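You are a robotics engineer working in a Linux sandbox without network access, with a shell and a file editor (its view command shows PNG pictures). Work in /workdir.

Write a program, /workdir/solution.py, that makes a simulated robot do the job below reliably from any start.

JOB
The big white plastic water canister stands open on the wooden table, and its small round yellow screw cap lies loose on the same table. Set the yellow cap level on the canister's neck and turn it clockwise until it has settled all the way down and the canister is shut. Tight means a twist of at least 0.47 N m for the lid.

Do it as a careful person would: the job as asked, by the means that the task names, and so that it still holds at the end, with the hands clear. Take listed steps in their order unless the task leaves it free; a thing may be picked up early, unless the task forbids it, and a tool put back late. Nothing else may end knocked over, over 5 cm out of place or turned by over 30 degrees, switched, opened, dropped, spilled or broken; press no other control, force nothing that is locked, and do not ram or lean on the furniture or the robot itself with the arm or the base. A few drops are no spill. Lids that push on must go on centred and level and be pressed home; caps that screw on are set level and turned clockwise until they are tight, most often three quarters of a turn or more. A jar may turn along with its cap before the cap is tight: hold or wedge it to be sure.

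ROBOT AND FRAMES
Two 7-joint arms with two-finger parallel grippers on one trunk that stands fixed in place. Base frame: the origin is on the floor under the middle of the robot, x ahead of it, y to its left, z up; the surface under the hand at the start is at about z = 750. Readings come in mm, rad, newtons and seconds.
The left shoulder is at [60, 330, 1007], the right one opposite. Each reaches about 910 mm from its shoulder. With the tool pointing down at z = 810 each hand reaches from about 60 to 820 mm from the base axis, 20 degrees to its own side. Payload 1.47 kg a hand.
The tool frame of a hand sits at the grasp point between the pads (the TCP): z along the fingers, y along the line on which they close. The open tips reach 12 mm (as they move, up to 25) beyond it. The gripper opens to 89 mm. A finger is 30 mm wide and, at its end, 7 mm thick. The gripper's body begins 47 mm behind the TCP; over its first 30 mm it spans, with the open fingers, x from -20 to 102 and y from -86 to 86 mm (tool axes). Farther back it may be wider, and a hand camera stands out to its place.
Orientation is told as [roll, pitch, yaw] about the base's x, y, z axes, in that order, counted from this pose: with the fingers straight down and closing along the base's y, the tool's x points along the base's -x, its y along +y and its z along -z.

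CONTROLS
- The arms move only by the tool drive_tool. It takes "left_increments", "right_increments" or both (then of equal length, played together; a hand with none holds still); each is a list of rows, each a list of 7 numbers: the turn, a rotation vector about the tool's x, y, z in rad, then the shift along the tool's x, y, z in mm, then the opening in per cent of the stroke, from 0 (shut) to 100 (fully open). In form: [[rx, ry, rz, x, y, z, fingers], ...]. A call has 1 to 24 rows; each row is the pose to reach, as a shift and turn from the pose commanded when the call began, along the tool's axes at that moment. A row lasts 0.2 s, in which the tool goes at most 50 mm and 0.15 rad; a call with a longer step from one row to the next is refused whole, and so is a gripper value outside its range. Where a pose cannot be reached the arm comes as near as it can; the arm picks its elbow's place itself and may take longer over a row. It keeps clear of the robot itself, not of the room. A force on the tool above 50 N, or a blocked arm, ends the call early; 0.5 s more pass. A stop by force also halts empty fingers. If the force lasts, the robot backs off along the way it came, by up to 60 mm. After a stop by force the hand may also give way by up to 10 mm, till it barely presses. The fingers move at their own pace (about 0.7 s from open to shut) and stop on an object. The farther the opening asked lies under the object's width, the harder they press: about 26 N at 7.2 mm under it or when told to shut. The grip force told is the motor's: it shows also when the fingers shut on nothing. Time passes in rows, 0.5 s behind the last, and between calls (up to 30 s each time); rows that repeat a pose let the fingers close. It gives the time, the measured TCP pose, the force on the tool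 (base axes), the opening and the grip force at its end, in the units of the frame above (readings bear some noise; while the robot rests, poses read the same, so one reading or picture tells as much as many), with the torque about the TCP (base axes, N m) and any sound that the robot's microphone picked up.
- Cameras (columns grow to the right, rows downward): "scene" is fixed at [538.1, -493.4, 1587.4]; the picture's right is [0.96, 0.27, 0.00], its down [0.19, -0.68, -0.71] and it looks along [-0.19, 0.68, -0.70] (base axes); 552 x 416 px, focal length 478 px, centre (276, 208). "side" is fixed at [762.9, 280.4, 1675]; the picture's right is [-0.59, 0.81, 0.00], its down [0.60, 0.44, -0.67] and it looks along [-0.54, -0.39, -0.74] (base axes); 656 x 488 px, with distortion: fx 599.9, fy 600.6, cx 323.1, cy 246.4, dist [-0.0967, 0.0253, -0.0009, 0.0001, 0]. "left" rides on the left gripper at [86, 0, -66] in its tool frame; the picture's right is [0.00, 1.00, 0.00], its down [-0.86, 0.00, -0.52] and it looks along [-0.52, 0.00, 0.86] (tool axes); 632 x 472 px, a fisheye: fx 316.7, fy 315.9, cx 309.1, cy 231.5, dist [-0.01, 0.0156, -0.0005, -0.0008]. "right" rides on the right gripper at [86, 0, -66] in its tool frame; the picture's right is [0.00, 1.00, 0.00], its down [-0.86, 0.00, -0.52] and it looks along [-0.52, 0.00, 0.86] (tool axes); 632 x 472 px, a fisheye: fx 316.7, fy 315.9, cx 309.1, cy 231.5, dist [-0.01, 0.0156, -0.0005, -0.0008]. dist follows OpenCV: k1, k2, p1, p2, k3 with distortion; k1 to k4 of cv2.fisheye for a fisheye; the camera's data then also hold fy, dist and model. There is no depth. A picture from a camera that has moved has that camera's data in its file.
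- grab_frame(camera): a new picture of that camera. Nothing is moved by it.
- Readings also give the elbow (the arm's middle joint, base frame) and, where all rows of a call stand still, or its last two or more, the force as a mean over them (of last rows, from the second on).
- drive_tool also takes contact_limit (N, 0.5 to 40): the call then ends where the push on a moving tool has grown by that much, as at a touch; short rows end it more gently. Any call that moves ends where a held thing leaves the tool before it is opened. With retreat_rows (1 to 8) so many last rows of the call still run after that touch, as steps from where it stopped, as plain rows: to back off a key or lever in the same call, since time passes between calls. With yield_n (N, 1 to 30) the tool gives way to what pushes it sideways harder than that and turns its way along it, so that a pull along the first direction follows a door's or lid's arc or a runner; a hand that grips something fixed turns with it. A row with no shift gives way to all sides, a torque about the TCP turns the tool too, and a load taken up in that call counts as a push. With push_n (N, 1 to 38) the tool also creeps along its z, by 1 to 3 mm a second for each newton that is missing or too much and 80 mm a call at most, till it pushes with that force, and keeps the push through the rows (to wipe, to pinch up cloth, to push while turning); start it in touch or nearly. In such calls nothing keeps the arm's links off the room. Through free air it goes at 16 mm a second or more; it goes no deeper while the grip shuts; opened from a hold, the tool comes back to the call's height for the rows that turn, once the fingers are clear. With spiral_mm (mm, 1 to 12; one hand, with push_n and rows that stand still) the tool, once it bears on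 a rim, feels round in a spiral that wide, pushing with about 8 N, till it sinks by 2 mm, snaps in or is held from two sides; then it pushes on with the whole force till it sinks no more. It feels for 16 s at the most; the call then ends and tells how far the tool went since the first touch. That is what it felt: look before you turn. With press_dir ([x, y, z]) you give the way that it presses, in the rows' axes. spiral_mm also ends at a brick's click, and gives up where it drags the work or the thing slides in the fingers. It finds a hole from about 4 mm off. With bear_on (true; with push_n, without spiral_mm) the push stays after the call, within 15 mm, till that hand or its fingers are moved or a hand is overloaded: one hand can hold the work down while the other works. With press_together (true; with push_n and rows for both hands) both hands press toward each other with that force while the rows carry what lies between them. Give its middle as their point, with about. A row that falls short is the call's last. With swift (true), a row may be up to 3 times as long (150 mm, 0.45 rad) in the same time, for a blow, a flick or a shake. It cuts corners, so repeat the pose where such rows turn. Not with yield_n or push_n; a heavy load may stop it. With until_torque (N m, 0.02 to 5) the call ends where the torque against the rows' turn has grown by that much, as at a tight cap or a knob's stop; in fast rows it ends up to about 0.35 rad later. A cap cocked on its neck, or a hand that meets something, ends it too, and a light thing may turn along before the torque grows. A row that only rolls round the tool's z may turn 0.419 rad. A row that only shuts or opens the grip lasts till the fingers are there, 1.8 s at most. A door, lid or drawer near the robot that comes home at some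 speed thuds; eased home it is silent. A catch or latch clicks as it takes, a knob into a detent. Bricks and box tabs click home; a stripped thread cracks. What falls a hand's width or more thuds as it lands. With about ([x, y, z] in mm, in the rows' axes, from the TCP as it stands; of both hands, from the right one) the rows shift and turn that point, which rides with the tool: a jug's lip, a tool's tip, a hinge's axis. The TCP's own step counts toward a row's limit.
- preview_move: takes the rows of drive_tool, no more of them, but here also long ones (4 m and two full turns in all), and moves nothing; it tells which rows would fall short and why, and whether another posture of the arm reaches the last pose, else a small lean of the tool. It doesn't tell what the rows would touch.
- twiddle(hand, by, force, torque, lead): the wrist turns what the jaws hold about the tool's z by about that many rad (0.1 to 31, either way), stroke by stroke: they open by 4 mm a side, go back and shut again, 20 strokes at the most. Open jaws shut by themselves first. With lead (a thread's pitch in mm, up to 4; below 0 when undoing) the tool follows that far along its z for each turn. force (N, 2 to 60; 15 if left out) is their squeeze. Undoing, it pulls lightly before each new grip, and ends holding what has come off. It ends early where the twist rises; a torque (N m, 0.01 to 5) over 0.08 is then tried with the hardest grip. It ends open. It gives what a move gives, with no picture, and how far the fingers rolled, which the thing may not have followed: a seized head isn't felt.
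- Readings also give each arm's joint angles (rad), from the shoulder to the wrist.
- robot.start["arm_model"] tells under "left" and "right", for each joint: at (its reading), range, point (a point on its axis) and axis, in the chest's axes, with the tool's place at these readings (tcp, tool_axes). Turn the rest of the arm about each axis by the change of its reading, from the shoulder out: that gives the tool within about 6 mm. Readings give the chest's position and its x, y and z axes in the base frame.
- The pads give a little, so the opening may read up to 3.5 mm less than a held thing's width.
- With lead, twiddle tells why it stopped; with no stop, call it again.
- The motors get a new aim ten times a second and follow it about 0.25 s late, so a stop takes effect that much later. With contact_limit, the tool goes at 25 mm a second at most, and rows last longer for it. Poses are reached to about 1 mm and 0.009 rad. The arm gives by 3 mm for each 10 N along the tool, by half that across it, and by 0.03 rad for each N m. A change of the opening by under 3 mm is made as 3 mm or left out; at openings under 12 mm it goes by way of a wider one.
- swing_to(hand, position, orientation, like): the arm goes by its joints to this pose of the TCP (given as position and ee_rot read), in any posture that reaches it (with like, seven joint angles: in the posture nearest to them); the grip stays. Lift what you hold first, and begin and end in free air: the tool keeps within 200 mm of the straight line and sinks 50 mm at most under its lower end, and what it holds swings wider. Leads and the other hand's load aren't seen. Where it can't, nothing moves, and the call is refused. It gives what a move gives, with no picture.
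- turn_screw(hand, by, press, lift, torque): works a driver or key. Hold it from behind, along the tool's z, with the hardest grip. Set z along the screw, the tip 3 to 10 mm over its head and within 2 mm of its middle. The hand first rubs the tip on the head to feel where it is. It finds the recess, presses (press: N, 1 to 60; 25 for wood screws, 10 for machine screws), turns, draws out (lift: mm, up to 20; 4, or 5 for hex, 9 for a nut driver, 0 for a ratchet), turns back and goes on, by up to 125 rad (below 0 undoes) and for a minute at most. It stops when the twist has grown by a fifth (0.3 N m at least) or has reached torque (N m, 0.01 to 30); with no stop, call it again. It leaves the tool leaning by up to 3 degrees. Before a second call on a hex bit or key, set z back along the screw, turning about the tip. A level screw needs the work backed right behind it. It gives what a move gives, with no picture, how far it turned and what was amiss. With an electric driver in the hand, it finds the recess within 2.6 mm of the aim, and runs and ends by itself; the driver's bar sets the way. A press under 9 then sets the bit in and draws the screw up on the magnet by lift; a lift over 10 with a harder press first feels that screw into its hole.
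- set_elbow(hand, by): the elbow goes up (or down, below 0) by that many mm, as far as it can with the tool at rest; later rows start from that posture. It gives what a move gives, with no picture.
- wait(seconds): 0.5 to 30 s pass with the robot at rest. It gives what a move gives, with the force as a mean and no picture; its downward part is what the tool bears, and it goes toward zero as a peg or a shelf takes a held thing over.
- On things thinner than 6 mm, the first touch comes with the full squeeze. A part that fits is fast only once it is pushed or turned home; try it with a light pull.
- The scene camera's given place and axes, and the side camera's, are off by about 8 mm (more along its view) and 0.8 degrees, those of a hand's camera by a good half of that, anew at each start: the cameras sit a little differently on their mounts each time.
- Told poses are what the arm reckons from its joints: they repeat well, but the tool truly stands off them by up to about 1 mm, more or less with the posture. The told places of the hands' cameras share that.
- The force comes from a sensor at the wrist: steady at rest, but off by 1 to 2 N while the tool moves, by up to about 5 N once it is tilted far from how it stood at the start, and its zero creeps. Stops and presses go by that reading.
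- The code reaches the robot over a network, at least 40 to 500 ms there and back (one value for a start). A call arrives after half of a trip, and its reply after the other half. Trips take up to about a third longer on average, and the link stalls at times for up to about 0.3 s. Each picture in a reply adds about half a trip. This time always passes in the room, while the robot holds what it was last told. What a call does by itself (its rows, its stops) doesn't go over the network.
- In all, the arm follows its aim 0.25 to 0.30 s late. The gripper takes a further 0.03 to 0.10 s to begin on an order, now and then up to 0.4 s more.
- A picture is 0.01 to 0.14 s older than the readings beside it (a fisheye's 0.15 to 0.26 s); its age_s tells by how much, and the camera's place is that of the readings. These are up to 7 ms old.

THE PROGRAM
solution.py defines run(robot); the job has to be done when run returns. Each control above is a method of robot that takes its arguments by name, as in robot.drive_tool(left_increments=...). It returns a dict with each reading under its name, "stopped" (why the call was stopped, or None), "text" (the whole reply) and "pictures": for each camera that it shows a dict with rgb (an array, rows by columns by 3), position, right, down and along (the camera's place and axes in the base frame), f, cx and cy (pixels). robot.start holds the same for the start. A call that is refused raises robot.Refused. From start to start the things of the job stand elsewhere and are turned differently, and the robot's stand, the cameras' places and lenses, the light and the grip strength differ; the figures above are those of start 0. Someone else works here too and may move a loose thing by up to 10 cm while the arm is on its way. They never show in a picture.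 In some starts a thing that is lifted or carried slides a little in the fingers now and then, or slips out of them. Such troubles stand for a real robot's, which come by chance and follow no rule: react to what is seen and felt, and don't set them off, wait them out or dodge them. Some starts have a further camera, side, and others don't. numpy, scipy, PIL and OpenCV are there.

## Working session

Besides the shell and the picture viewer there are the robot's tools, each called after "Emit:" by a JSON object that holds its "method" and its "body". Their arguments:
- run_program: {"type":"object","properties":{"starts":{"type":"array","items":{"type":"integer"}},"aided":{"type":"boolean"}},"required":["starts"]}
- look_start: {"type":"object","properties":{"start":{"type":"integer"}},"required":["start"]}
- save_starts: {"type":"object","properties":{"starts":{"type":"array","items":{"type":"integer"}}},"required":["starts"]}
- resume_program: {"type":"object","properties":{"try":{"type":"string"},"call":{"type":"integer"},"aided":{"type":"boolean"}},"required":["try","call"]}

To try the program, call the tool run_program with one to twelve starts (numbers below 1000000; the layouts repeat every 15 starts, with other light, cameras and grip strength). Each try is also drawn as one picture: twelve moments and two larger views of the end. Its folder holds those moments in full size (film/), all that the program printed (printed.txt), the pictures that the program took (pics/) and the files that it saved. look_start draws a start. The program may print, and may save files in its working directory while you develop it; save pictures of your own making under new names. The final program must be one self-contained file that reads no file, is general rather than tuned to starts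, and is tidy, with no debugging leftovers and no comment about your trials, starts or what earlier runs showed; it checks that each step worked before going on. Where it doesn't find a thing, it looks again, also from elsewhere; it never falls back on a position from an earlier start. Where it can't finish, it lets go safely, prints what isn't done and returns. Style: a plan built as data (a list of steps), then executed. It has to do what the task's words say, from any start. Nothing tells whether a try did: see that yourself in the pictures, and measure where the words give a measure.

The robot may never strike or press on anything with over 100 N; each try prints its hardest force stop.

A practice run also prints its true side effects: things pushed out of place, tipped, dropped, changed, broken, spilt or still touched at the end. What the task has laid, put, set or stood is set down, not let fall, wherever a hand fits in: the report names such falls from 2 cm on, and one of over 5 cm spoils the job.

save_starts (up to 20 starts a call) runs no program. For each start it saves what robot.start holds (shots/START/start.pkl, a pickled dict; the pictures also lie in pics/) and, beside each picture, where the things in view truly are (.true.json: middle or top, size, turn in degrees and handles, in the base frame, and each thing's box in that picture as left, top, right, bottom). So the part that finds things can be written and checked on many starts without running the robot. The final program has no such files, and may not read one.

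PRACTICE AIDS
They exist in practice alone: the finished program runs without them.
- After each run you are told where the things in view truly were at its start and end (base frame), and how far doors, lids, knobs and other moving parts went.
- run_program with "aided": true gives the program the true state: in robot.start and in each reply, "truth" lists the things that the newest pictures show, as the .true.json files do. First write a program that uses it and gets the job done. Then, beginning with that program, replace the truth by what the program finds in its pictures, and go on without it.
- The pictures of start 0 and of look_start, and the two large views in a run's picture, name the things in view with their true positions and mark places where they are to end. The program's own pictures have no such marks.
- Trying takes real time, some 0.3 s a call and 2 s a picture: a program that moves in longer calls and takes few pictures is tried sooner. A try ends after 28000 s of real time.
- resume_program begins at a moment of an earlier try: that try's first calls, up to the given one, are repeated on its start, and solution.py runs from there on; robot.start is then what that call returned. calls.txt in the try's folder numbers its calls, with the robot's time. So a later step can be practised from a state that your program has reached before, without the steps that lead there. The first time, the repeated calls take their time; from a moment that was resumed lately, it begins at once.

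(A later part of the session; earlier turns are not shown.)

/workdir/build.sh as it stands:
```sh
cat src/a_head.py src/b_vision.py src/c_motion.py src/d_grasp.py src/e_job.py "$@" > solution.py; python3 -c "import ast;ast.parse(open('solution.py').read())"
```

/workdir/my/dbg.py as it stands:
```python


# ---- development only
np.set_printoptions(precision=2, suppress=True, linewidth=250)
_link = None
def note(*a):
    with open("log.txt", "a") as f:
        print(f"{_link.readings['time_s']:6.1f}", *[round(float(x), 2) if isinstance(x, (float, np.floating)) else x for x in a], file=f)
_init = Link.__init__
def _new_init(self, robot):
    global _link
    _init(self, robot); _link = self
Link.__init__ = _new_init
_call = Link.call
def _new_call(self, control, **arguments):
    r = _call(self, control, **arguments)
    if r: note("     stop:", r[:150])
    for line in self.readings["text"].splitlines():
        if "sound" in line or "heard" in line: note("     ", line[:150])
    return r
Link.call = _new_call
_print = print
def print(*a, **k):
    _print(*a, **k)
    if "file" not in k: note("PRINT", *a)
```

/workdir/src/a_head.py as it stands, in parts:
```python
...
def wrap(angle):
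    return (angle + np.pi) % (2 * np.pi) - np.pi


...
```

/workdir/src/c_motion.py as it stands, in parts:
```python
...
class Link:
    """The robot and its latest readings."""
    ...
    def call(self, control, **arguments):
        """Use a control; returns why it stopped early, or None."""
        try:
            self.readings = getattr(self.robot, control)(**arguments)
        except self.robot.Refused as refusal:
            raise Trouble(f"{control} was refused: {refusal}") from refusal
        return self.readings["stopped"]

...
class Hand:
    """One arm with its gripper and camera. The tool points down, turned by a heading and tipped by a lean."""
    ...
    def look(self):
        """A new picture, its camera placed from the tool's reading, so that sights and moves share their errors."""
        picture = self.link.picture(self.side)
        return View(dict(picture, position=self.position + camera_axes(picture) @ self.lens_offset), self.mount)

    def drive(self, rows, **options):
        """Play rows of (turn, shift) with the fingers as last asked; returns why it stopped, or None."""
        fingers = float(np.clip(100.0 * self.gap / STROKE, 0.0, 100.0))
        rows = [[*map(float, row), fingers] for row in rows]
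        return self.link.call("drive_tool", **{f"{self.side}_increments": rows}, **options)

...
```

Emit:
{"method": "run_program", "body": {"starts": [37,38,40,43,44,45,46,47,48,49,51,52]}}

```text
start 37: the program ran to its end; ended at 121 s after 61 calls; force stops 0; side effects: none; picture: runs/019_start37/film.png
truly, at the start (base frame, mm): deionised water jug middle [512.0, 95.0, 884.0], turned 143.0 degrees
truly, at the end (base frame, mm): deionised water jug middle [512.0, 96.0, 884.0], turned 142.0 degrees; lid middle [512.0, 96.0, 1011.0], turned 66.0 degrees

start 38: the program ran to its end; ended at 112 s after 54 calls; force stops 0; side effects: none; picture: runs/019_start38/film.png
truly, at the start (base frame, mm): deionised water jug middle [548.0, 56.0, 884.0], turned -94.0 degrees
truly, at the end (base frame, mm): deionised water jug middle [548.0, 56.0, 884.0], turned -95.0 degrees

start 40: the program ran to its end; ended at 130 s after 56 calls; force stops 0; side effects: none; picture: runs/019_start40/film.png
truly, at the start (base frame, mm): deionised water jug middle [464.0, 33.0, 884.0], turned 76.0 degrees
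truly, at the end (base frame, mm): deionised water jug middle [464.0, 33.0, 884.0], turned 76.0 degrees; lid middle [464.0, 33.0, 1011.0], turned 133.0 degrees

start 43: the program ran to its end; ended at 129 s after 58 calls; force stops 0; side effects: none; picture: runs/019_start43/film.png
truly, at the start (base frame, mm): deionised water jug middle [474.0, 42.0, 884.0], turned 95.0 degrees
truly, at the end (base frame, mm): deionised water jug middle [474.0, 43.0, 884.0], turned 92.0 degrees; lid middle [474.0, 43.0, 1011.0], turned -115.0 degrees

start 44: the program ran to its end; ended at 127 s after 60 calls; force stops 0; side effects: none; picture: runs/019_start44/film.png
truly, at the start (base frame, mm): deionised water jug middle [497.0, 108.0, 884.0], turned -58.0 degrees
truly, at the end (base frame, mm): deionised water jug middle [497.0, 108.0, 884.0], turned -58.0 degrees; lid middle [497.0, 108.0, 1011.0], turned 98.0 degrees

start 45: the program ran to its end; ended at 108 s after 57 calls; force stops 0; side effects: none; picture: runs/019_start45/film.png
truly, at the start (base frame, mm): deionised water jug middle [493.0, 84.0, 884.0], turned 61.0 degrees
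truly, at the end (base frame, mm): deionised water jug middle [493.0, 84.0, 884.0], turned 61.0 degrees; lid middle [493.0, 84.0, 1011.0], turned 123.0 degrees

start 46: the program ran to its end; ended at 130 s after 64 calls; force stops 0; side effects: none; picture: runs/019_start46/film.png
truly, at the start (base frame, mm): deionised water jug middle [498.0, 49.0, 884.0], turned -94.0 degrees
truly, at the end (base frame, mm): deionised water jug middle [498.0, 49.0, 884.0], turned -94.0 degrees; lid middle [498.0, 49.0, 1011.0], turned 57.0 degrees
Could not set the cap on the neck: the canister has been moved.

start 47: the program ran to its end; ended at 85 s after 53 calls; force stops 0; side effects: water can/cap is still touched; picture: runs/019_start47/film.png
truly, at the start (base frame, mm): deionised water jug middle [514.0, 57.0, 884.0], turned -106.0 degrees
truly, at the end (base frame, mm): deionised water jug middle [514.0, 57.0, 884.0], turned -106.0 degrees; lid middle [516.0, 57.0, 1029.0], turned -2.0 degrees; unlaced sneaker middle [731.0, 114.0, 814.0], turned 112.0 degrees; horsehair brush middle [798.0, -70.0, 771.0], turned -44.0 degrees; shoelace middle [693.0, 334.0, 752.0]
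Could not set the cap on the neck: the cap did not slip over the neck.
Could not set the cap on the neck: the cap did not slip over the neck.
Could not set the cap on the neck: the cap did not slip over the neck.
Could not set the cap on the neck: the cap did not slip over the neck.
Not done: set the cap on the neck, screw the cap down, tighten the cap, take the hands away.

start 48: the program ran to its end; ended at 119 s after 70 calls; force stops 0; side effects: none; picture: runs/019_start48/film.png
truly, at the start (base frame, mm): deionised water jug middle [496.0, 87.0, 884.0], turned 34.0 degrees
truly, at the end (base frame, mm): deionised water jug middle [496.0, 86.0, 884.0], turned 32.0 degrees; lid middle [496.0, 86.0, 1011.0], turned 100.0 degrees
Could not set the cap on the neck: the cap did not slip over the neck.

start 49: the program ran to its end; ended at 133 s after 78 calls; force stops 0; side effects: none; picture: runs/019_start49/film.png
truly, at the start (base frame, mm): deionised water jug middle [510.0, 83.0, 884.0], turned 16.0 degrees
truly, at the end (base frame, mm): deionised water jug middle [510.0, 83.0, 884.0], turned 15.0 degrees; lid middle [510.0, 83.0, 1011.0], turned 101.0 degrees
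Could not set the cap on the neck: the cap did not slip over the neck.
Could not set the cap on the neck: the cap did not slip over the neck.
Could not set the cap on the neck: the cap did not slip over the neck.

start 51: the program ran to its end; ended at 110 s after 58 calls; force stops 0; side effects: none; picture: runs/019_start51/film.png
truly, at the start (base frame, mm): deionised water jug middle [462.0, 130.0, 884.0], turned -92.0 degrees
truly, at the end (base frame, mm): deionised water jug middle [462.0, 130.0, 884.0], turned -92.0 degrees; lid middle [462.0, 130.0, 1011.0], turned 75.0 degrees; small spray bottle trigger middle [475.0, -615.0, 930.0], turned to -0.0 degrees (shut 0.0, open 20.0)
truly, parts that move: small spray bottle trigger turns from 0 (shut) to 20 (open) degrees: -0 at the start, -0 to -0 on the way, -0 at the end

start 52: the program ran to its end; ended at 129 s after 67 calls; force stops 0; side effects: none; picture: runs/019_start52/film.png
truly, at the start (base frame, mm): deionised water jug middle [512.0, 95.0, 884.0], turned 143.0 degrees
truly, at the end (base frame, mm): deionised water jug middle [512.0, 94.0, 884.0], turned 142.0 degrees; lid middle [512.0, 94.0, 1011.0], turned 65.0 degrees
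Could not set the cap on the neck: the cap did not slip over the neck.
```

```bash
cd /workdir && cat > my/summ.sh <<'E'
for d in $(ls -d runs/$1_start* | sort -t t -k3 -n); do echo "== $d"; grep -hE "${2:-held|in hand|seated|twists|PRINT|sound|heard|left the|slid}" $d/log.txt | sed 's/array//g;s/  */ /g' | cut -c1-150; done
E
sh my/summ.sh 019 "held|seated|twists|PRINT|sound|heard|depth"
```

```text
== runs/019_start37
 51.8 held [ 0.26 -0.08 16.58] [-0.97 -0.03 0.97] 0.31 27.7
 66.2 seated [ -0.3 -0.17 -15.56] [-0.4, -0.6, 0.3]
 66.2 in hand [ 0.32 -0.07 16.19] 1.0 depth 15.2
 112.2 twists [0.34 0.34 0.36 0.44 0.5 0.51 0.56 0.54 0.57 0.57 0.69 0.45]
== runs/019_start38
 52.6 held [-0.17 -0.05 16.56] [-1.84 -0.09 1.74] 0.14 27.8
 67.8 seated [ -0.66 0.1 -14.9 ] [0.1, 0.2, 0.4]
 67.8 in hand [ 0.47 0.11 15.87] 1.29 depth 14.81
 103.3 twists [0.36 0.42 0.44 0.48 0.59 0.65 0.6 ]
== runs/019_start40
 61.2 held [-0.52 -0.1 16.08] [ 0.55 -0.01 -0.52] 1.35 26.2
 79.5 seated [ 0.65 0.13 -15.9 ] [0.5, 0.3, 0.4]
 79.5 in hand [-0.89 -0.07 16.51] -0.47 depth 15.82
 120.6 twists [0.23 0.42 0.48 0.52 0.52 0.61 0.64]
== runs/019_start43
 57.2 held [-0.6 0.19 17.08] [-0.61 0.01 0.6 ] 0.44 28.3
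 75.8 seated [ 0.02 -0.03 -16.34] [0.3, 0.0, 0.0]
 75.8 in hand [-0.71 -0.1 17.21] 0.61 depth 16.13
 120.3 twists [0.36 0.4 0.28 0.49 0.48 0.57 0.59 0.56 0.61 0.6 ]
== runs/019_start44
 54.9 held [-0.76 -0.01 16.49] [-1.2 -0.03 1.16] 0.34 27.9
 70.8 seated [ -0.36 -0.53 -15.55] [0.5, 1.1, 0.3]
 70.8 in hand [-0.59 -0.1 16.16] 0.82 depth 15.78
 118.4 twists [0.24 0.36 0.34 0.32 0.38 0.48 0.59 0.55 0.67 0.71]
== runs/019_start45
 49.7 held [ 1.38 -0.27 16.28] [-0.28 -0.01 0.29] 1.47 28.1
 64.5 seated [ -0.38 0.04 -15.83] [-0.8, 0.8, -0.4]
 64.5 in hand [ 1.08 -0.15 16.72] -0.61 depth 16.04
 100.2 twists [0.32 0.33 0.34 0.43 0.47 0.51 0.57 0.61 0.71]
== runs/019_start46
 52.1 held [ 0.86 -0.2 16.55] [-1.08 0.08 1.01] 0.18 25.7
 58.5 PRINT Could not set the cap on the neck: the canister has been moved.
 80.1 seated [ -0.63 0.24 -14.55] [0.1, 0.0, 0.0]
 80.1 in hand [-0.72 -0.26 0.99] 1.17 depth 15.04
 121.7 twists [0.4 0.44 0.52 0.53 0.56 0.63 0.7 ]
== runs/019_start47
 48.6 held [ 1.44 0.16 16.23] [-1.94 -0.09 1.95] -3.03 27.7
 61.6 seated [ 0.08 0.07 -1.91] [0.1, 0.1, 0.8]
 61.6 in hand [ 2.82 0.39 -0.9 ] 4.67 depth -1.52
 61.6 PRINT Could not set the cap on the neck: the cap did not slip over the neck.
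 70.3 seated [0.91 0.32 1.71] [0.3, 0.2, 0.8]
 70.3 in hand [ 2.73 0.3 -0.75] 4.55 depth -1.47
 70.3 PRINT Could not set the cap on the neck: the cap did not slip over the neck.
 76.4 seated [-0.07 0.26 1.5 ] [0.0, 0.1, 1.0]
 76.4 in hand [ 2.84 0.34 -0.9 ] 4.57 depth -1.73
 76.4 PRINT Could not set the cap on the neck: the cap did not slip over the neck.
 85.0 seated [-0.81 -0.5 1.57] [0.1, 0.3, 0.7]
 85.0 in hand [ 2.85 0.4 -0.9 ] 4.31 depth -1.7
 85.0 PRINT Could not set the cap on the neck: the cap did not slip over the neck.
 85.0 PRINT Not done: set the cap on the neck, screw the cap down, tighten the cap, take the hands away.
== runs/019_start48
 47.1 held [ 0.91 -0.06 16.93] [-1.67 -0.02 1.65] -1.05 27.7
 59.6 seated [0.06 0.19 0.91] [0.1, 0.0, 0.1]
 59.6 in hand [ 1.53 -0.22 14.52] 1.57 depth -0.5
 59.6 PRINT Could not set the cap on the neck: the cap did not slip over the neck.
 69.0 seated [ -0.98 -0.3 -14.89] [0.3, 0.1, 0.6]
 69.0 in hand [ 1.63 -0.31 14.23] 2.33 depth 14.81
 111.0 twists [0.35 0.43 0.29 0.49 0.54 0.47 0.57 0.56 0.59 0.66 0.65]
== runs/019_start49
 49.9 held [ 0.75 0.22 16.57] [-1.75 0.03 1.59] -1.49 27.6
 64.4 seated [0.43 0.2 0.64] [0.4, 0.1, 0.7]
 64.4 in hand [ 1.46 0.11 15.85] 1.4 depth -0.71
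 64.4 PRINT Could not set the cap on the neck: the cap did not slip over the neck.
 73.5 seated [ 0.25 -0.13 0.84] [-0.1, -0.2, 0.4]
 73.5 in hand [ 1.36 0.08 15.91] 1.42 depth -0.75
 73.5 PRINT Could not set the cap on the neck: the cap did not slip over the neck.
 79.9 seated [0.1 0.4 0.44] [-0.3, -0.4, 0.3]
 79.9 in hand [ 1.35 0.08 15.95] 1.68 depth -0.42
 79.9 PRINT Could not set the cap on the neck: the cap did not slip over the neck.
 90.0 seated [ -0.89 -0.06 -14.9 ] [0.1, 0.5, 0.6]
 90.0 in hand [ 1.35 0.1 15.94] 1.62 depth 14.98
 125.3 twists [0.33 0.43 0.48 0.53 0.56 0.6 0.61]
== runs/019_start51
 48.3 held [ 0.6 -0.43 16.27] [-1.15 0.1 1.16] 1.66 23.2
 61.7 seated [ -0.15 -0.7 -15.93] [0.3, -0.6, -0.2]
 61.7 in hand [-0.02 -0.39 16.51] -2.39 depth 16.14
 101.7 twists [0.26 0.36 0.39 0.46 0.5 0.55 0.61 0.6 ]
== runs/019_start52
 53.1 held [ 0.63 -0.37 16.54] [-0.09 0.01 0.11] 1.99 27.7
 67.5 seated [-1.02 0.3 -0.38] [-0.1, 0.1, 0.1]
 67.5 in hand [ 0.5 -0.25 16.71] -1.09 depth 0.07
 67.5 PRINT Could not set the cap on the neck: the cap did not slip over the neck.
 75.8 seated [ 0.23 -0.21 -15.88] [0.5, 0.7, 0.3]
 75.8 in hand [ 0.63 -0.26 16.49] -0.58 depth 15.55
 120.2 twists [0.3 0.39 0.36 0.39 0.49 0.46 0.54 0.6 0.68]
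```

```bash
cd /workdir && tail -22 runs/019_start37/calls.txt | tr '\n' ';'; tail -5 runs/019_start37/log.txt | cut -c1-200; cat > my/p6.py <<'E'

def run(robot):
    link = Link(robot)
    if "pictures" not in link.readings or "right" not in link.readings["pictures"]:
        link.readings["pictures"] = robot.grab_frame(camera="right")["pictures"]
    hand = Hand(link, "right"); hand.gap = 0
    def truth():
        t = {x["name"]: x for x in robot.grab_frame(camera="scene")["truth"]["things"]} if False else None
        r = robot.grab_frame(camera="right")["truth"]
        r = r["things"] if isinstance(r, dict) else r
        t = {x["name"]: x for x in r}
        return t["lid"].get("yaw"), t["deionised water jug"].get("yaw")
    h0 = hand.heading
    print(truth())
    for i in range(16):
        hand.drive([[0, 0, 0.03, 0, 0, 0]] * 4, push_n=8.0, bear_on=True)
        tw = [hand.twist]
        for _ in range(4):
            link.call("wait", seconds=0.5); tw.append(hand.twist)
        print(round(np.degrees(wrap(h0 - hand.heading)), 1), truth(), tw, link.readings["right_contact_force"])
    print(link.readings["text"][:700])
E
sh build.sh my/dbg.py my/p6.py
```

```text
40 86.8 s drive_tool;41 87.1 s grab_frame;42 88.9 s drive_tool;43 90.3 s drive_tool;44 91.7 s drive_tool;45 93.3 s drive_tool;46 94.9 s drive_tool;47 96.5 s drive_tool;48 98.0 s drive_tool;49 99.6 s drive_tool;50 101.2 s drive_tool;51 102.8 s drive_tool;52 104.3 s drive_tool;53 105.9 s drive_tool;54 107.5 s drive_tool;55 109.1 s drive_tool;56 110.7 s drive_tool;57 112.2 s drive_tool;58 113.8 s drive_tool;59 115.4 s drive_tool;60 115.7 s grab_frame;61 120.7 s drive_tool;  83.6 stroke 4.37 [-0.05 -0.2  16.89] [-0.8, -0.1, 1.3] -0.3
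  86.8 regrip (array([-0.31, -0.01, -0.64]), array([-0.,  0.,  1.]))
  93.3     47.2 [-1.7, -2.5, 0.3] 27.3
 112.2 twists [0.34 0.34 0.36 0.44 0.5  0.51 0.56 0.54 0.57 0.57 0.69 0.45]
 115.4 end (array([ 0.09,  0.23, -0.16]), array([ 0., -0.,  1.])) [0.   0.   5.05]
```

Emit:
{"method": "resume_program", "body": {"try": "019_start37", "call": 45, "aided": true}}

```text
start 37: the program ran to its end; ended at 205 s after 98 calls; force stops 0; side effects: water can/cap is still touched; picture: runs/020_start37/film.png
truly, at the start (base frame, mm): deionised water jug middle [512.0, 95.0, 884.0], turned 143.0 degrees
truly, at the end (base frame, mm): deionised water jug middle [512.0, 96.0, 884.0], turned 141.0 degrees; lid middle [512.0, 96.0, 1011.0], turned 66.0 degrees; unlaced sneaker middle [731.0, 214.0, 814.0], turned 112.0 degrees; horsehair brush middle [798.0, 30.0, 771.0], turned -44.0 degrees; microfibre cloth middle [720.0, -147.0, 762.0], its own corners [[652.0, -201.0, 757.0], [732.0, -85.0, 768.0], [836.0, -124.0, 752.0], [696.0, -59.0, 768.0]], 44% lying open
(80.0, 143.0)
0.9 (79.0, 143.0) [0.33, 0.32, 0.31, 0.3, 0.3] [-1.4, -2.0, 8.7]
2.9 (77.0, 143.0) [0.37, 0.35, 0.34, 0.34, 0.33] [-1.3, -2.9, 8.1]
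4.8 (76.0, 143.0) [0.38, 0.3, 0.24, 0.15, 0.05] [0.7, 0.1, 7.6]
6.6 (76.0, 143.0) [0.39, 0.32, 0.27, 0.2, 0.15] [0.6, 0.1, 8.6]
8.3 (75.0, 143.0) [0.42, 0.31, 0.25, 0.19, 0.16] [0.2, -0.6, 7.6]
10.0 (75.0, 143.0) [0.43, 0.37, 0.3, 0.21, 0.09] [-0.1, -1.2, 7.9]
11.6 (74.0, 143.0) [0.47, 0.39, 0.26, 0.24, 0.23] [-1.9, -2.7, 8.5]
13.1 (73.0, 143.0) [0.5, 0.42, 0.39, 0.34, 0.24] [-0.8, -1.4, 7.5]
14.5 (72.0, 143.0) [0.56, 0.51, 0.42, 0.43, 0.42] [-1.7, -2.3, 7.6]
16.7 (71.0, 142.0) [0.51, 0.42, 0.38, 0.25, 0.16] [-2.3, -2.7, 7.3]
18.2 (70.0, 142.0) [0.59, 0.5, 0.48, 0.42, 0.41] [-2.3, -3.2, 8.4]
19.5 (69.0, 142.0) [0.66, 0.61, 0.55, 0.51, 0.55] [-1.8, -3.1, 7.4]
21.3 (68.0, 141.0) [0.53, 0.44, 0.46, 0.47, 0.5] [-1.0, -1.7, 8.2]
23.2 (67.0, 141.0) [0.61, 0.52, 0.5, 0.45, 0.34] [-0.9, -1.7, 8.3]
25.2 (66.0, 141.0) [0.69, 0.6, 0.45, 0.4, 0.29] [0.2, -0.4, 8.2]
26.6 (66.0, 141.0) [0.72, 0.66, 0.58, 0.5, 0.42] [-1.0, -1.4, 8.4]
time_s: 204.9
left_position: [309.4, 363.0, 1247.2]
left_ee_rot: [-0.003, -0.003, 0.578]
left_contact_force: [-0.2, 0.2, -0.1]
left_mean force: [-0.25, 0.26, -0.06]
left_moment: [-0.03, -0.01, 0.0]
left_opening: 88.8
left_finger_force: 0.1
left_joint angles: [0.785, -0.663, -0.421, 1.684, -0.29, 2.054, -2.257]
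left_elbow: [-25.8, 445.8, 1267.0]
right_position: [511.8, 96.0, 1026.5]
right_ee_rot: [-0.005, -0.004, 1.932]
right_contact_force: [-1.0, -1.4, 8.4]
right_mean force: [-0.95, -1.46, 8.38]
right_still pressing with: 8
right_moment: [-0.03, -0.1, 0.42]
right_opening: 47.2
right_finger_force: 27.7
right_joint angles: [0.826, 0.538, -0.11, 1.143, 0.059, 1.457, 1.936]
right_elbow: [196.1,
```

```bash
cd /workdir && sed -n 24,40p runs/019_start47/calls.txt | tr '\n' ';'; echo; sed -n 24,40p runs/019_start49/calls.txt | tr '\n' ';'; cat > my/p7.py <<'E'

def run(robot):
    link = Link(robot)
    link.readings["pictures"] = robot.grab_frame(camera="right")["pictures"]
    hand = Hand(link, "right"); hand.gap = 0
    def st(tag):
        r = link.readings
        print(tag, r["time_s"], hand.position, r["right_contact_force"], r["right_moment"], r["stopped"])
    st("start")
    hand.drive([np.zeros(6)] * 4, push_n=5.0); st("push")
    hand.drive([np.zeros(6)] * 3, push_n=5.0, spiral_mm=3.0); st("spiral")
    print([l for l in link.readings["text"].splitlines() if not l.startswith(("left", "right_", "chest", "time"))])
    hand.look()
E
sh build.sh my/dbg.py my/p7.py
```

```text
24 51.9 s drive_tool;25 55.5 s drive_tool;26 55.6 s grab_frame;27 57.2 s drive_tool;28 58.5 s drive_tool;29 59.7 s drive_tool;30 61.6 s drive_tool;31 61.7 s grab_frame;32 63.2 s drive_tool;33 64.5 s drive_tool;34 64.6 s grab_frame;35 66.1 s drive_tool;36 67.4 s drive_tool;37 68.6 s drive_tool;38 70.3 s drive_tool;39 70.3 s grab_frame;40 71.9 s drive_tool;
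24 53.4 s drive_tool;25 57.1 s drive_tool;26 58.4 s drive_tool;27 58.5 s grab_frame;28 60.0 s drive_tool;29 61.3 s drive_tool;30 62.6 s drive_tool;31 64.4 s drive_tool;32 64.6 s grab_frame;33 66.0 s drive_tool;34 67.3 s drive_tool;35 67.5 s grab_frame;36 69.0 s drive_tool;37 70.4 s drive_tool;38 71.7 s drive_tool;39 73.5 s drive_tool;40 73.8 s grab_frame;
```

```bash
cd /workdir && cat build.sh && cat src/a_head.py && cat src/c_motion.py && cat my/p7.py && cat my/dbg.py
```

```text
cat src/a_head.py src/b_vision.py src/c_motion.py src/d_grasp.py src/e_job.py "$@" > solution.py; python3 -c "import ast;ast.parse(open('solution.py').read())"
"""Screw the loose yellow cap onto the white water canister.

Lengths are in mm, angles in rad, forces in N and torques in N m; places are in the base frame.
"""
from collections import Counter, namedtuple
from enum import IntEnum
from itertools import combinations

import cv2
import numpy as np
from scipy import ndimage
from scipy.optimize import least_squares
from scipy.spatial.transform import Rotation

# The things of the job.
TABLE_Z = 750.0                  # roughly; measured along with the mouth
CAN_HEIGHT = 268.0               # up to the neck's solid top
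CAN_INNER_RADIUS = 55.0          # the largest upright cylinder inside the body
CAN_OUTER_RADIUS = 105.0         # the smallest one around it
MOUTH_HEIGHT = 255.7             # up to the dark round opening that the cameras see
MOUTH_RADIUS = 20.45
CAP_RADIUS = 23.0
CAP_HEIGHT = 21.5
WORK_AREA = ((200.0, 820.0), (-560.0, 480.0))
WOOD_TINT = np.array([1.0, 0.66, 0.50])      # the table's colour under neutral light

UP = np.array([0.0, 0.0, 1.0])


class Trouble(Exception):
    """A step did not work."""


def wrap(angle):
    return (angle + np.pi) % (2 * np.pi) - np.pi


def circle(count):
    """Level unit vectors, evenly spread."""
    angles = np.arange(count) * 2 * np.pi / count
    return np.column_stack([np.cos(angles), np.sin(angles), np.zeros(count)])


def level_grid(xs, ys, z):
    """Points of a level grid, indexed [x, y]."""
    x, y = np.meshgrid(xs, ys, indexing="ij")
    return np.stack([x, y, np.full(x.shape, float(z))], axis=-1)


def apart(a, b):
    """Level distance between places."""
    return np.linalg.norm(np.asarray(a)[..., :2] - np.asarray(b)[..., :2], axis=-1)


# ---------------------------------------------------------------- the hands

TOOL_DOWN = np.diag([-1.0, 1.0, -1.0])
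SHOULDERS = {"left": np.array([60.0, 330.0, 1007.0]), "right": np.array([60.0, -330.0, 1007.0])}
WRIST_BEHIND, WRIST_ASIDE = 247.0, 76.0      # the wrist joint, from the TCP and from the tool's axis
WRIST_REACH = 638.0                          # from the shoulder, with the elbow still a little bent
CAMERA_IN_TOOL = np.array([86.0, 0.0, -66.0])
STROKE = 89.0
ROLL_LIMIT = 2.7                 # the wrist's range, counted from the camera pointing away from the shoulder
ROW_SHIFT, ROW_TURN, ROWS_A_CALL = 30.0, 0.13, 22


def tool_axes(heading, lean):
    """The tool turned by `heading` about the vertical, its body leaning by `lean` toward its camera."""
    return (Rotation.from_euler("z", heading).as_matrix() @ TOOL_DOWN
            @ Rotation.from_euler("y", -lean).as_matrix())


class Link:
    """The robot and its latest readings."""

    def __init__(self, robot):
        self.robot = robot
        self.readings = robot.start

    def call(self, control, **arguments):
        """Use a control; returns why it stopped early, or None."""
        try:
            self.readings = getattr(self.robot, control)(**arguments)
        except self.robot.Refused as refusal:
            raise Trouble(f"{control} was refused: {refusal}") from refusal
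        return self.readings["stopped"]

    def picture(self, camera):
        return self.robot.grab_frame(camera=camera)["pictures"][camera]


class Hand:
    """One arm with its gripper and camera. The tool points down, turned by a heading and tipped by a lean."""

    def __init__(self, link, side):
        self.link, self.side = link, side
        self.gap = self.opening
        self.mount = None
        picture = link.readings["pictures"][side]
        self.lens_offset = (np.array(picture["position"]) - self.position) @ camera_axes(picture)

    def _read(self, name):
        return np.array(self.link.readings[f"{self.side}_{name}"], float)

    @property
    def position(self):
        return self._read("position")

    @property
    def axes(self):
        return Rotation.from_euler("xyz", self._read("ee_rot")).as_matrix() @ TOOL_DOWN

    @property
    def heading(self):
        return np.arctan2(-self.axes[0, 1], self.axes[1, 1])

    @property
    def lean(self):
        return np.arcsin(-self.axes[2, 0])

    @property
    def roll(self):
        return wrap(self.heading - self.heading_at(self.position, 0.0))

    @property
    def opening(self):
        return float(self._read("opening"))

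    @property
    def twist(self):
        """The torque that works against a clockwise turn."""
        return float(self._read("moment")[2])

    def heading_at(self, position, roll):
        """The heading that a roll of the wrist gives at a place."""
        out = position - SHOULDERS[self.side]
        return np.arctan2(out[1], out[0]) + np.pi + roll

    def roll_at(self, position, heading):
        """The roll that comes nearest to a heading at a place."""
        return np.clip(wrap(heading - self.heading_at(position, 0.0)), -ROLL_LIMIT, ROLL_LIMIT)

    def wrist(self, position, axes):
        """Where the wrist joint is for a pose of the tool."""
        behind = position - WRIST_BEHIND * axes[:, 2]
        inward = SHOULDERS[self.side] - behind
        inward -= axes[:, 2] * (inward @ axes[:, 2])
        return behind + WRIST_ASIDE * inward / np.linalg.norm(inward)

    def overreach(self, position, axes):
        """By how much a pose lies beyond the arm's reach; below zero within it."""
        return np.linalg.norm(self.wrist(position, axes) - SHOULDERS[self.side]) - WRIST_REACH

    def within_reach(self, position, axes):
        """The position, drawn level toward the shoulder as far as the reach demands."""
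        inward = (SHOULDERS[self.side] - position) * [1, 1, 0]
        for _ in range(8):
            position = position + max(self.overreach(position, axes), 0.0) * inward / np.linalg.norm(inward)
        return position

    def look(self):
        """A new picture, its camera placed from the tool's reading, so that sights and moves share their errors."""
        picture = self.link.picture(self.side)
        return View(dict(picture, position=self.position + camera_axes(picture) @ self.lens_offset), self.mount)

    def drive(self, rows, **options):
        """Play rows of (turn, shift) with the fingers as last asked; returns why it stopped, or None."""
        fingers = float(np.clip(100.0 * self.gap / STROKE, 0.0, 100.0))
        rows = [[*map(float, row), fingers] for row in rows]
        return self.link.call("drive_tool", **{f"{self.side}_increments": rows}, **options)

    def fingers(self, gap):
        self.gap = gap
        self.drive([np.zeros(6)])

    def move(self, position, roll=None, lean=None, pace=ROW_SHIFT, **options):
        """Go to a pose, as straight as the reach allows, and come to rest; returns why it stopped early, or None."""
        roll = self.roll if roll is None else roll
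        lean = self.lean if lean is None else lean
        first = np.r_[self.position, self.heading_at(self.position, self.roll), self.lean]
        way = np.r_[position, self.heading_at(position, roll), lean] - first
        count = int(max(np.linalg.norm(way[:3]) / pace, np.linalg.norm(way[3:]) / ROW_TURN)) + 1
        poses = []
        for pose in first + way * np.arange(1, count + 1)[:, None] / count:
            axes = tool_axes(*pose[3:])
            poses.append((self.within_reach(pose[:3], axes), axes))
        for batch in range(0, count, ROWS_A_CALL):
            here, frame = self.position, self.axes
            rows = [np.r_[Rotation.from_matrix(frame.T @ axes).as_rotvec(), frame.T @ (place - here)]
                    for place, axes in poses[batch:batch + ROWS_A_CALL]]
            stopped = self.drive(rows + rows[-1:] * 2, **options)
            if stopped:
                return stopped
        return None

    def go(self, position, roll=None, lean=None, within=3.0, **options):
        """Move through free air to within so many mm of a pose."""
        roll = self.roll if roll is None else roll
        lean = self.lean if lean is None else lean
        for _ in range(3):
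            stopped = self.move(position, roll, lean, **options)
            if stopped:
                raise Trouble(f"the {self.side} hand was stopped: {stopped}")
            miss = np.linalg.norm(self.position - position)
            if miss < within:
                return
        if miss > within + 3.0:
            raise Trouble(f"the {self.side} hand fell {miss:.0f} mm short")


def run(robot):
    link = Link(robot)
    link.readings["pictures"] = robot.grab_frame(camera="right")["pictures"]
    hand = Hand(link, "right"); hand.gap = 0
    def st(tag):
        r = link.readings
        print(tag, r["time_s"], hand.position, r["right_contact_force"], r["right_moment"], r["stopped"])
    st("start")
    hand.drive([np.zeros(6)] * 4, push_n=5.0); st("push")
    hand.drive([np.zeros(6)] * 3, push_n=5.0, spiral_mm=3.0); st("spiral")
    print([l for l in link.readings["text"].splitlines() if not l.startswith(("left", "right_", "chest", "time"))])
    hand.look()


# ---- development only
np.set_printoptions(precision=2, suppress=True, linewidth=250)
_link = None
def note(*a):
    with open("log.txt", "a") as f:
        print(f"{_link.readings['time_s']:6.1f}", *[round(float(x), 2) if isinstance(x, (float, np.floating)) else x for x in a], file=f)
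_init = Link.__init__
def _new_init(self, robot):
    global _link
    _init(self, robot); _link = self
Link.__init__ = _new_init
_call = Link.call
def _new_call(self, control, **arguments):
    r = _call(self, control, **arguments)
    if r: note("     stop:", r[:150])
    for line in self.readings["text"].splitlines():
        if "sound" in line or "heard" in line: note("     ", line[:150])
    return r
Link.call = _new_call
_print = print
def print(*a, **k):
    _print(*a, **k)
    if "file" not in k: note("PRINT", *a)
```

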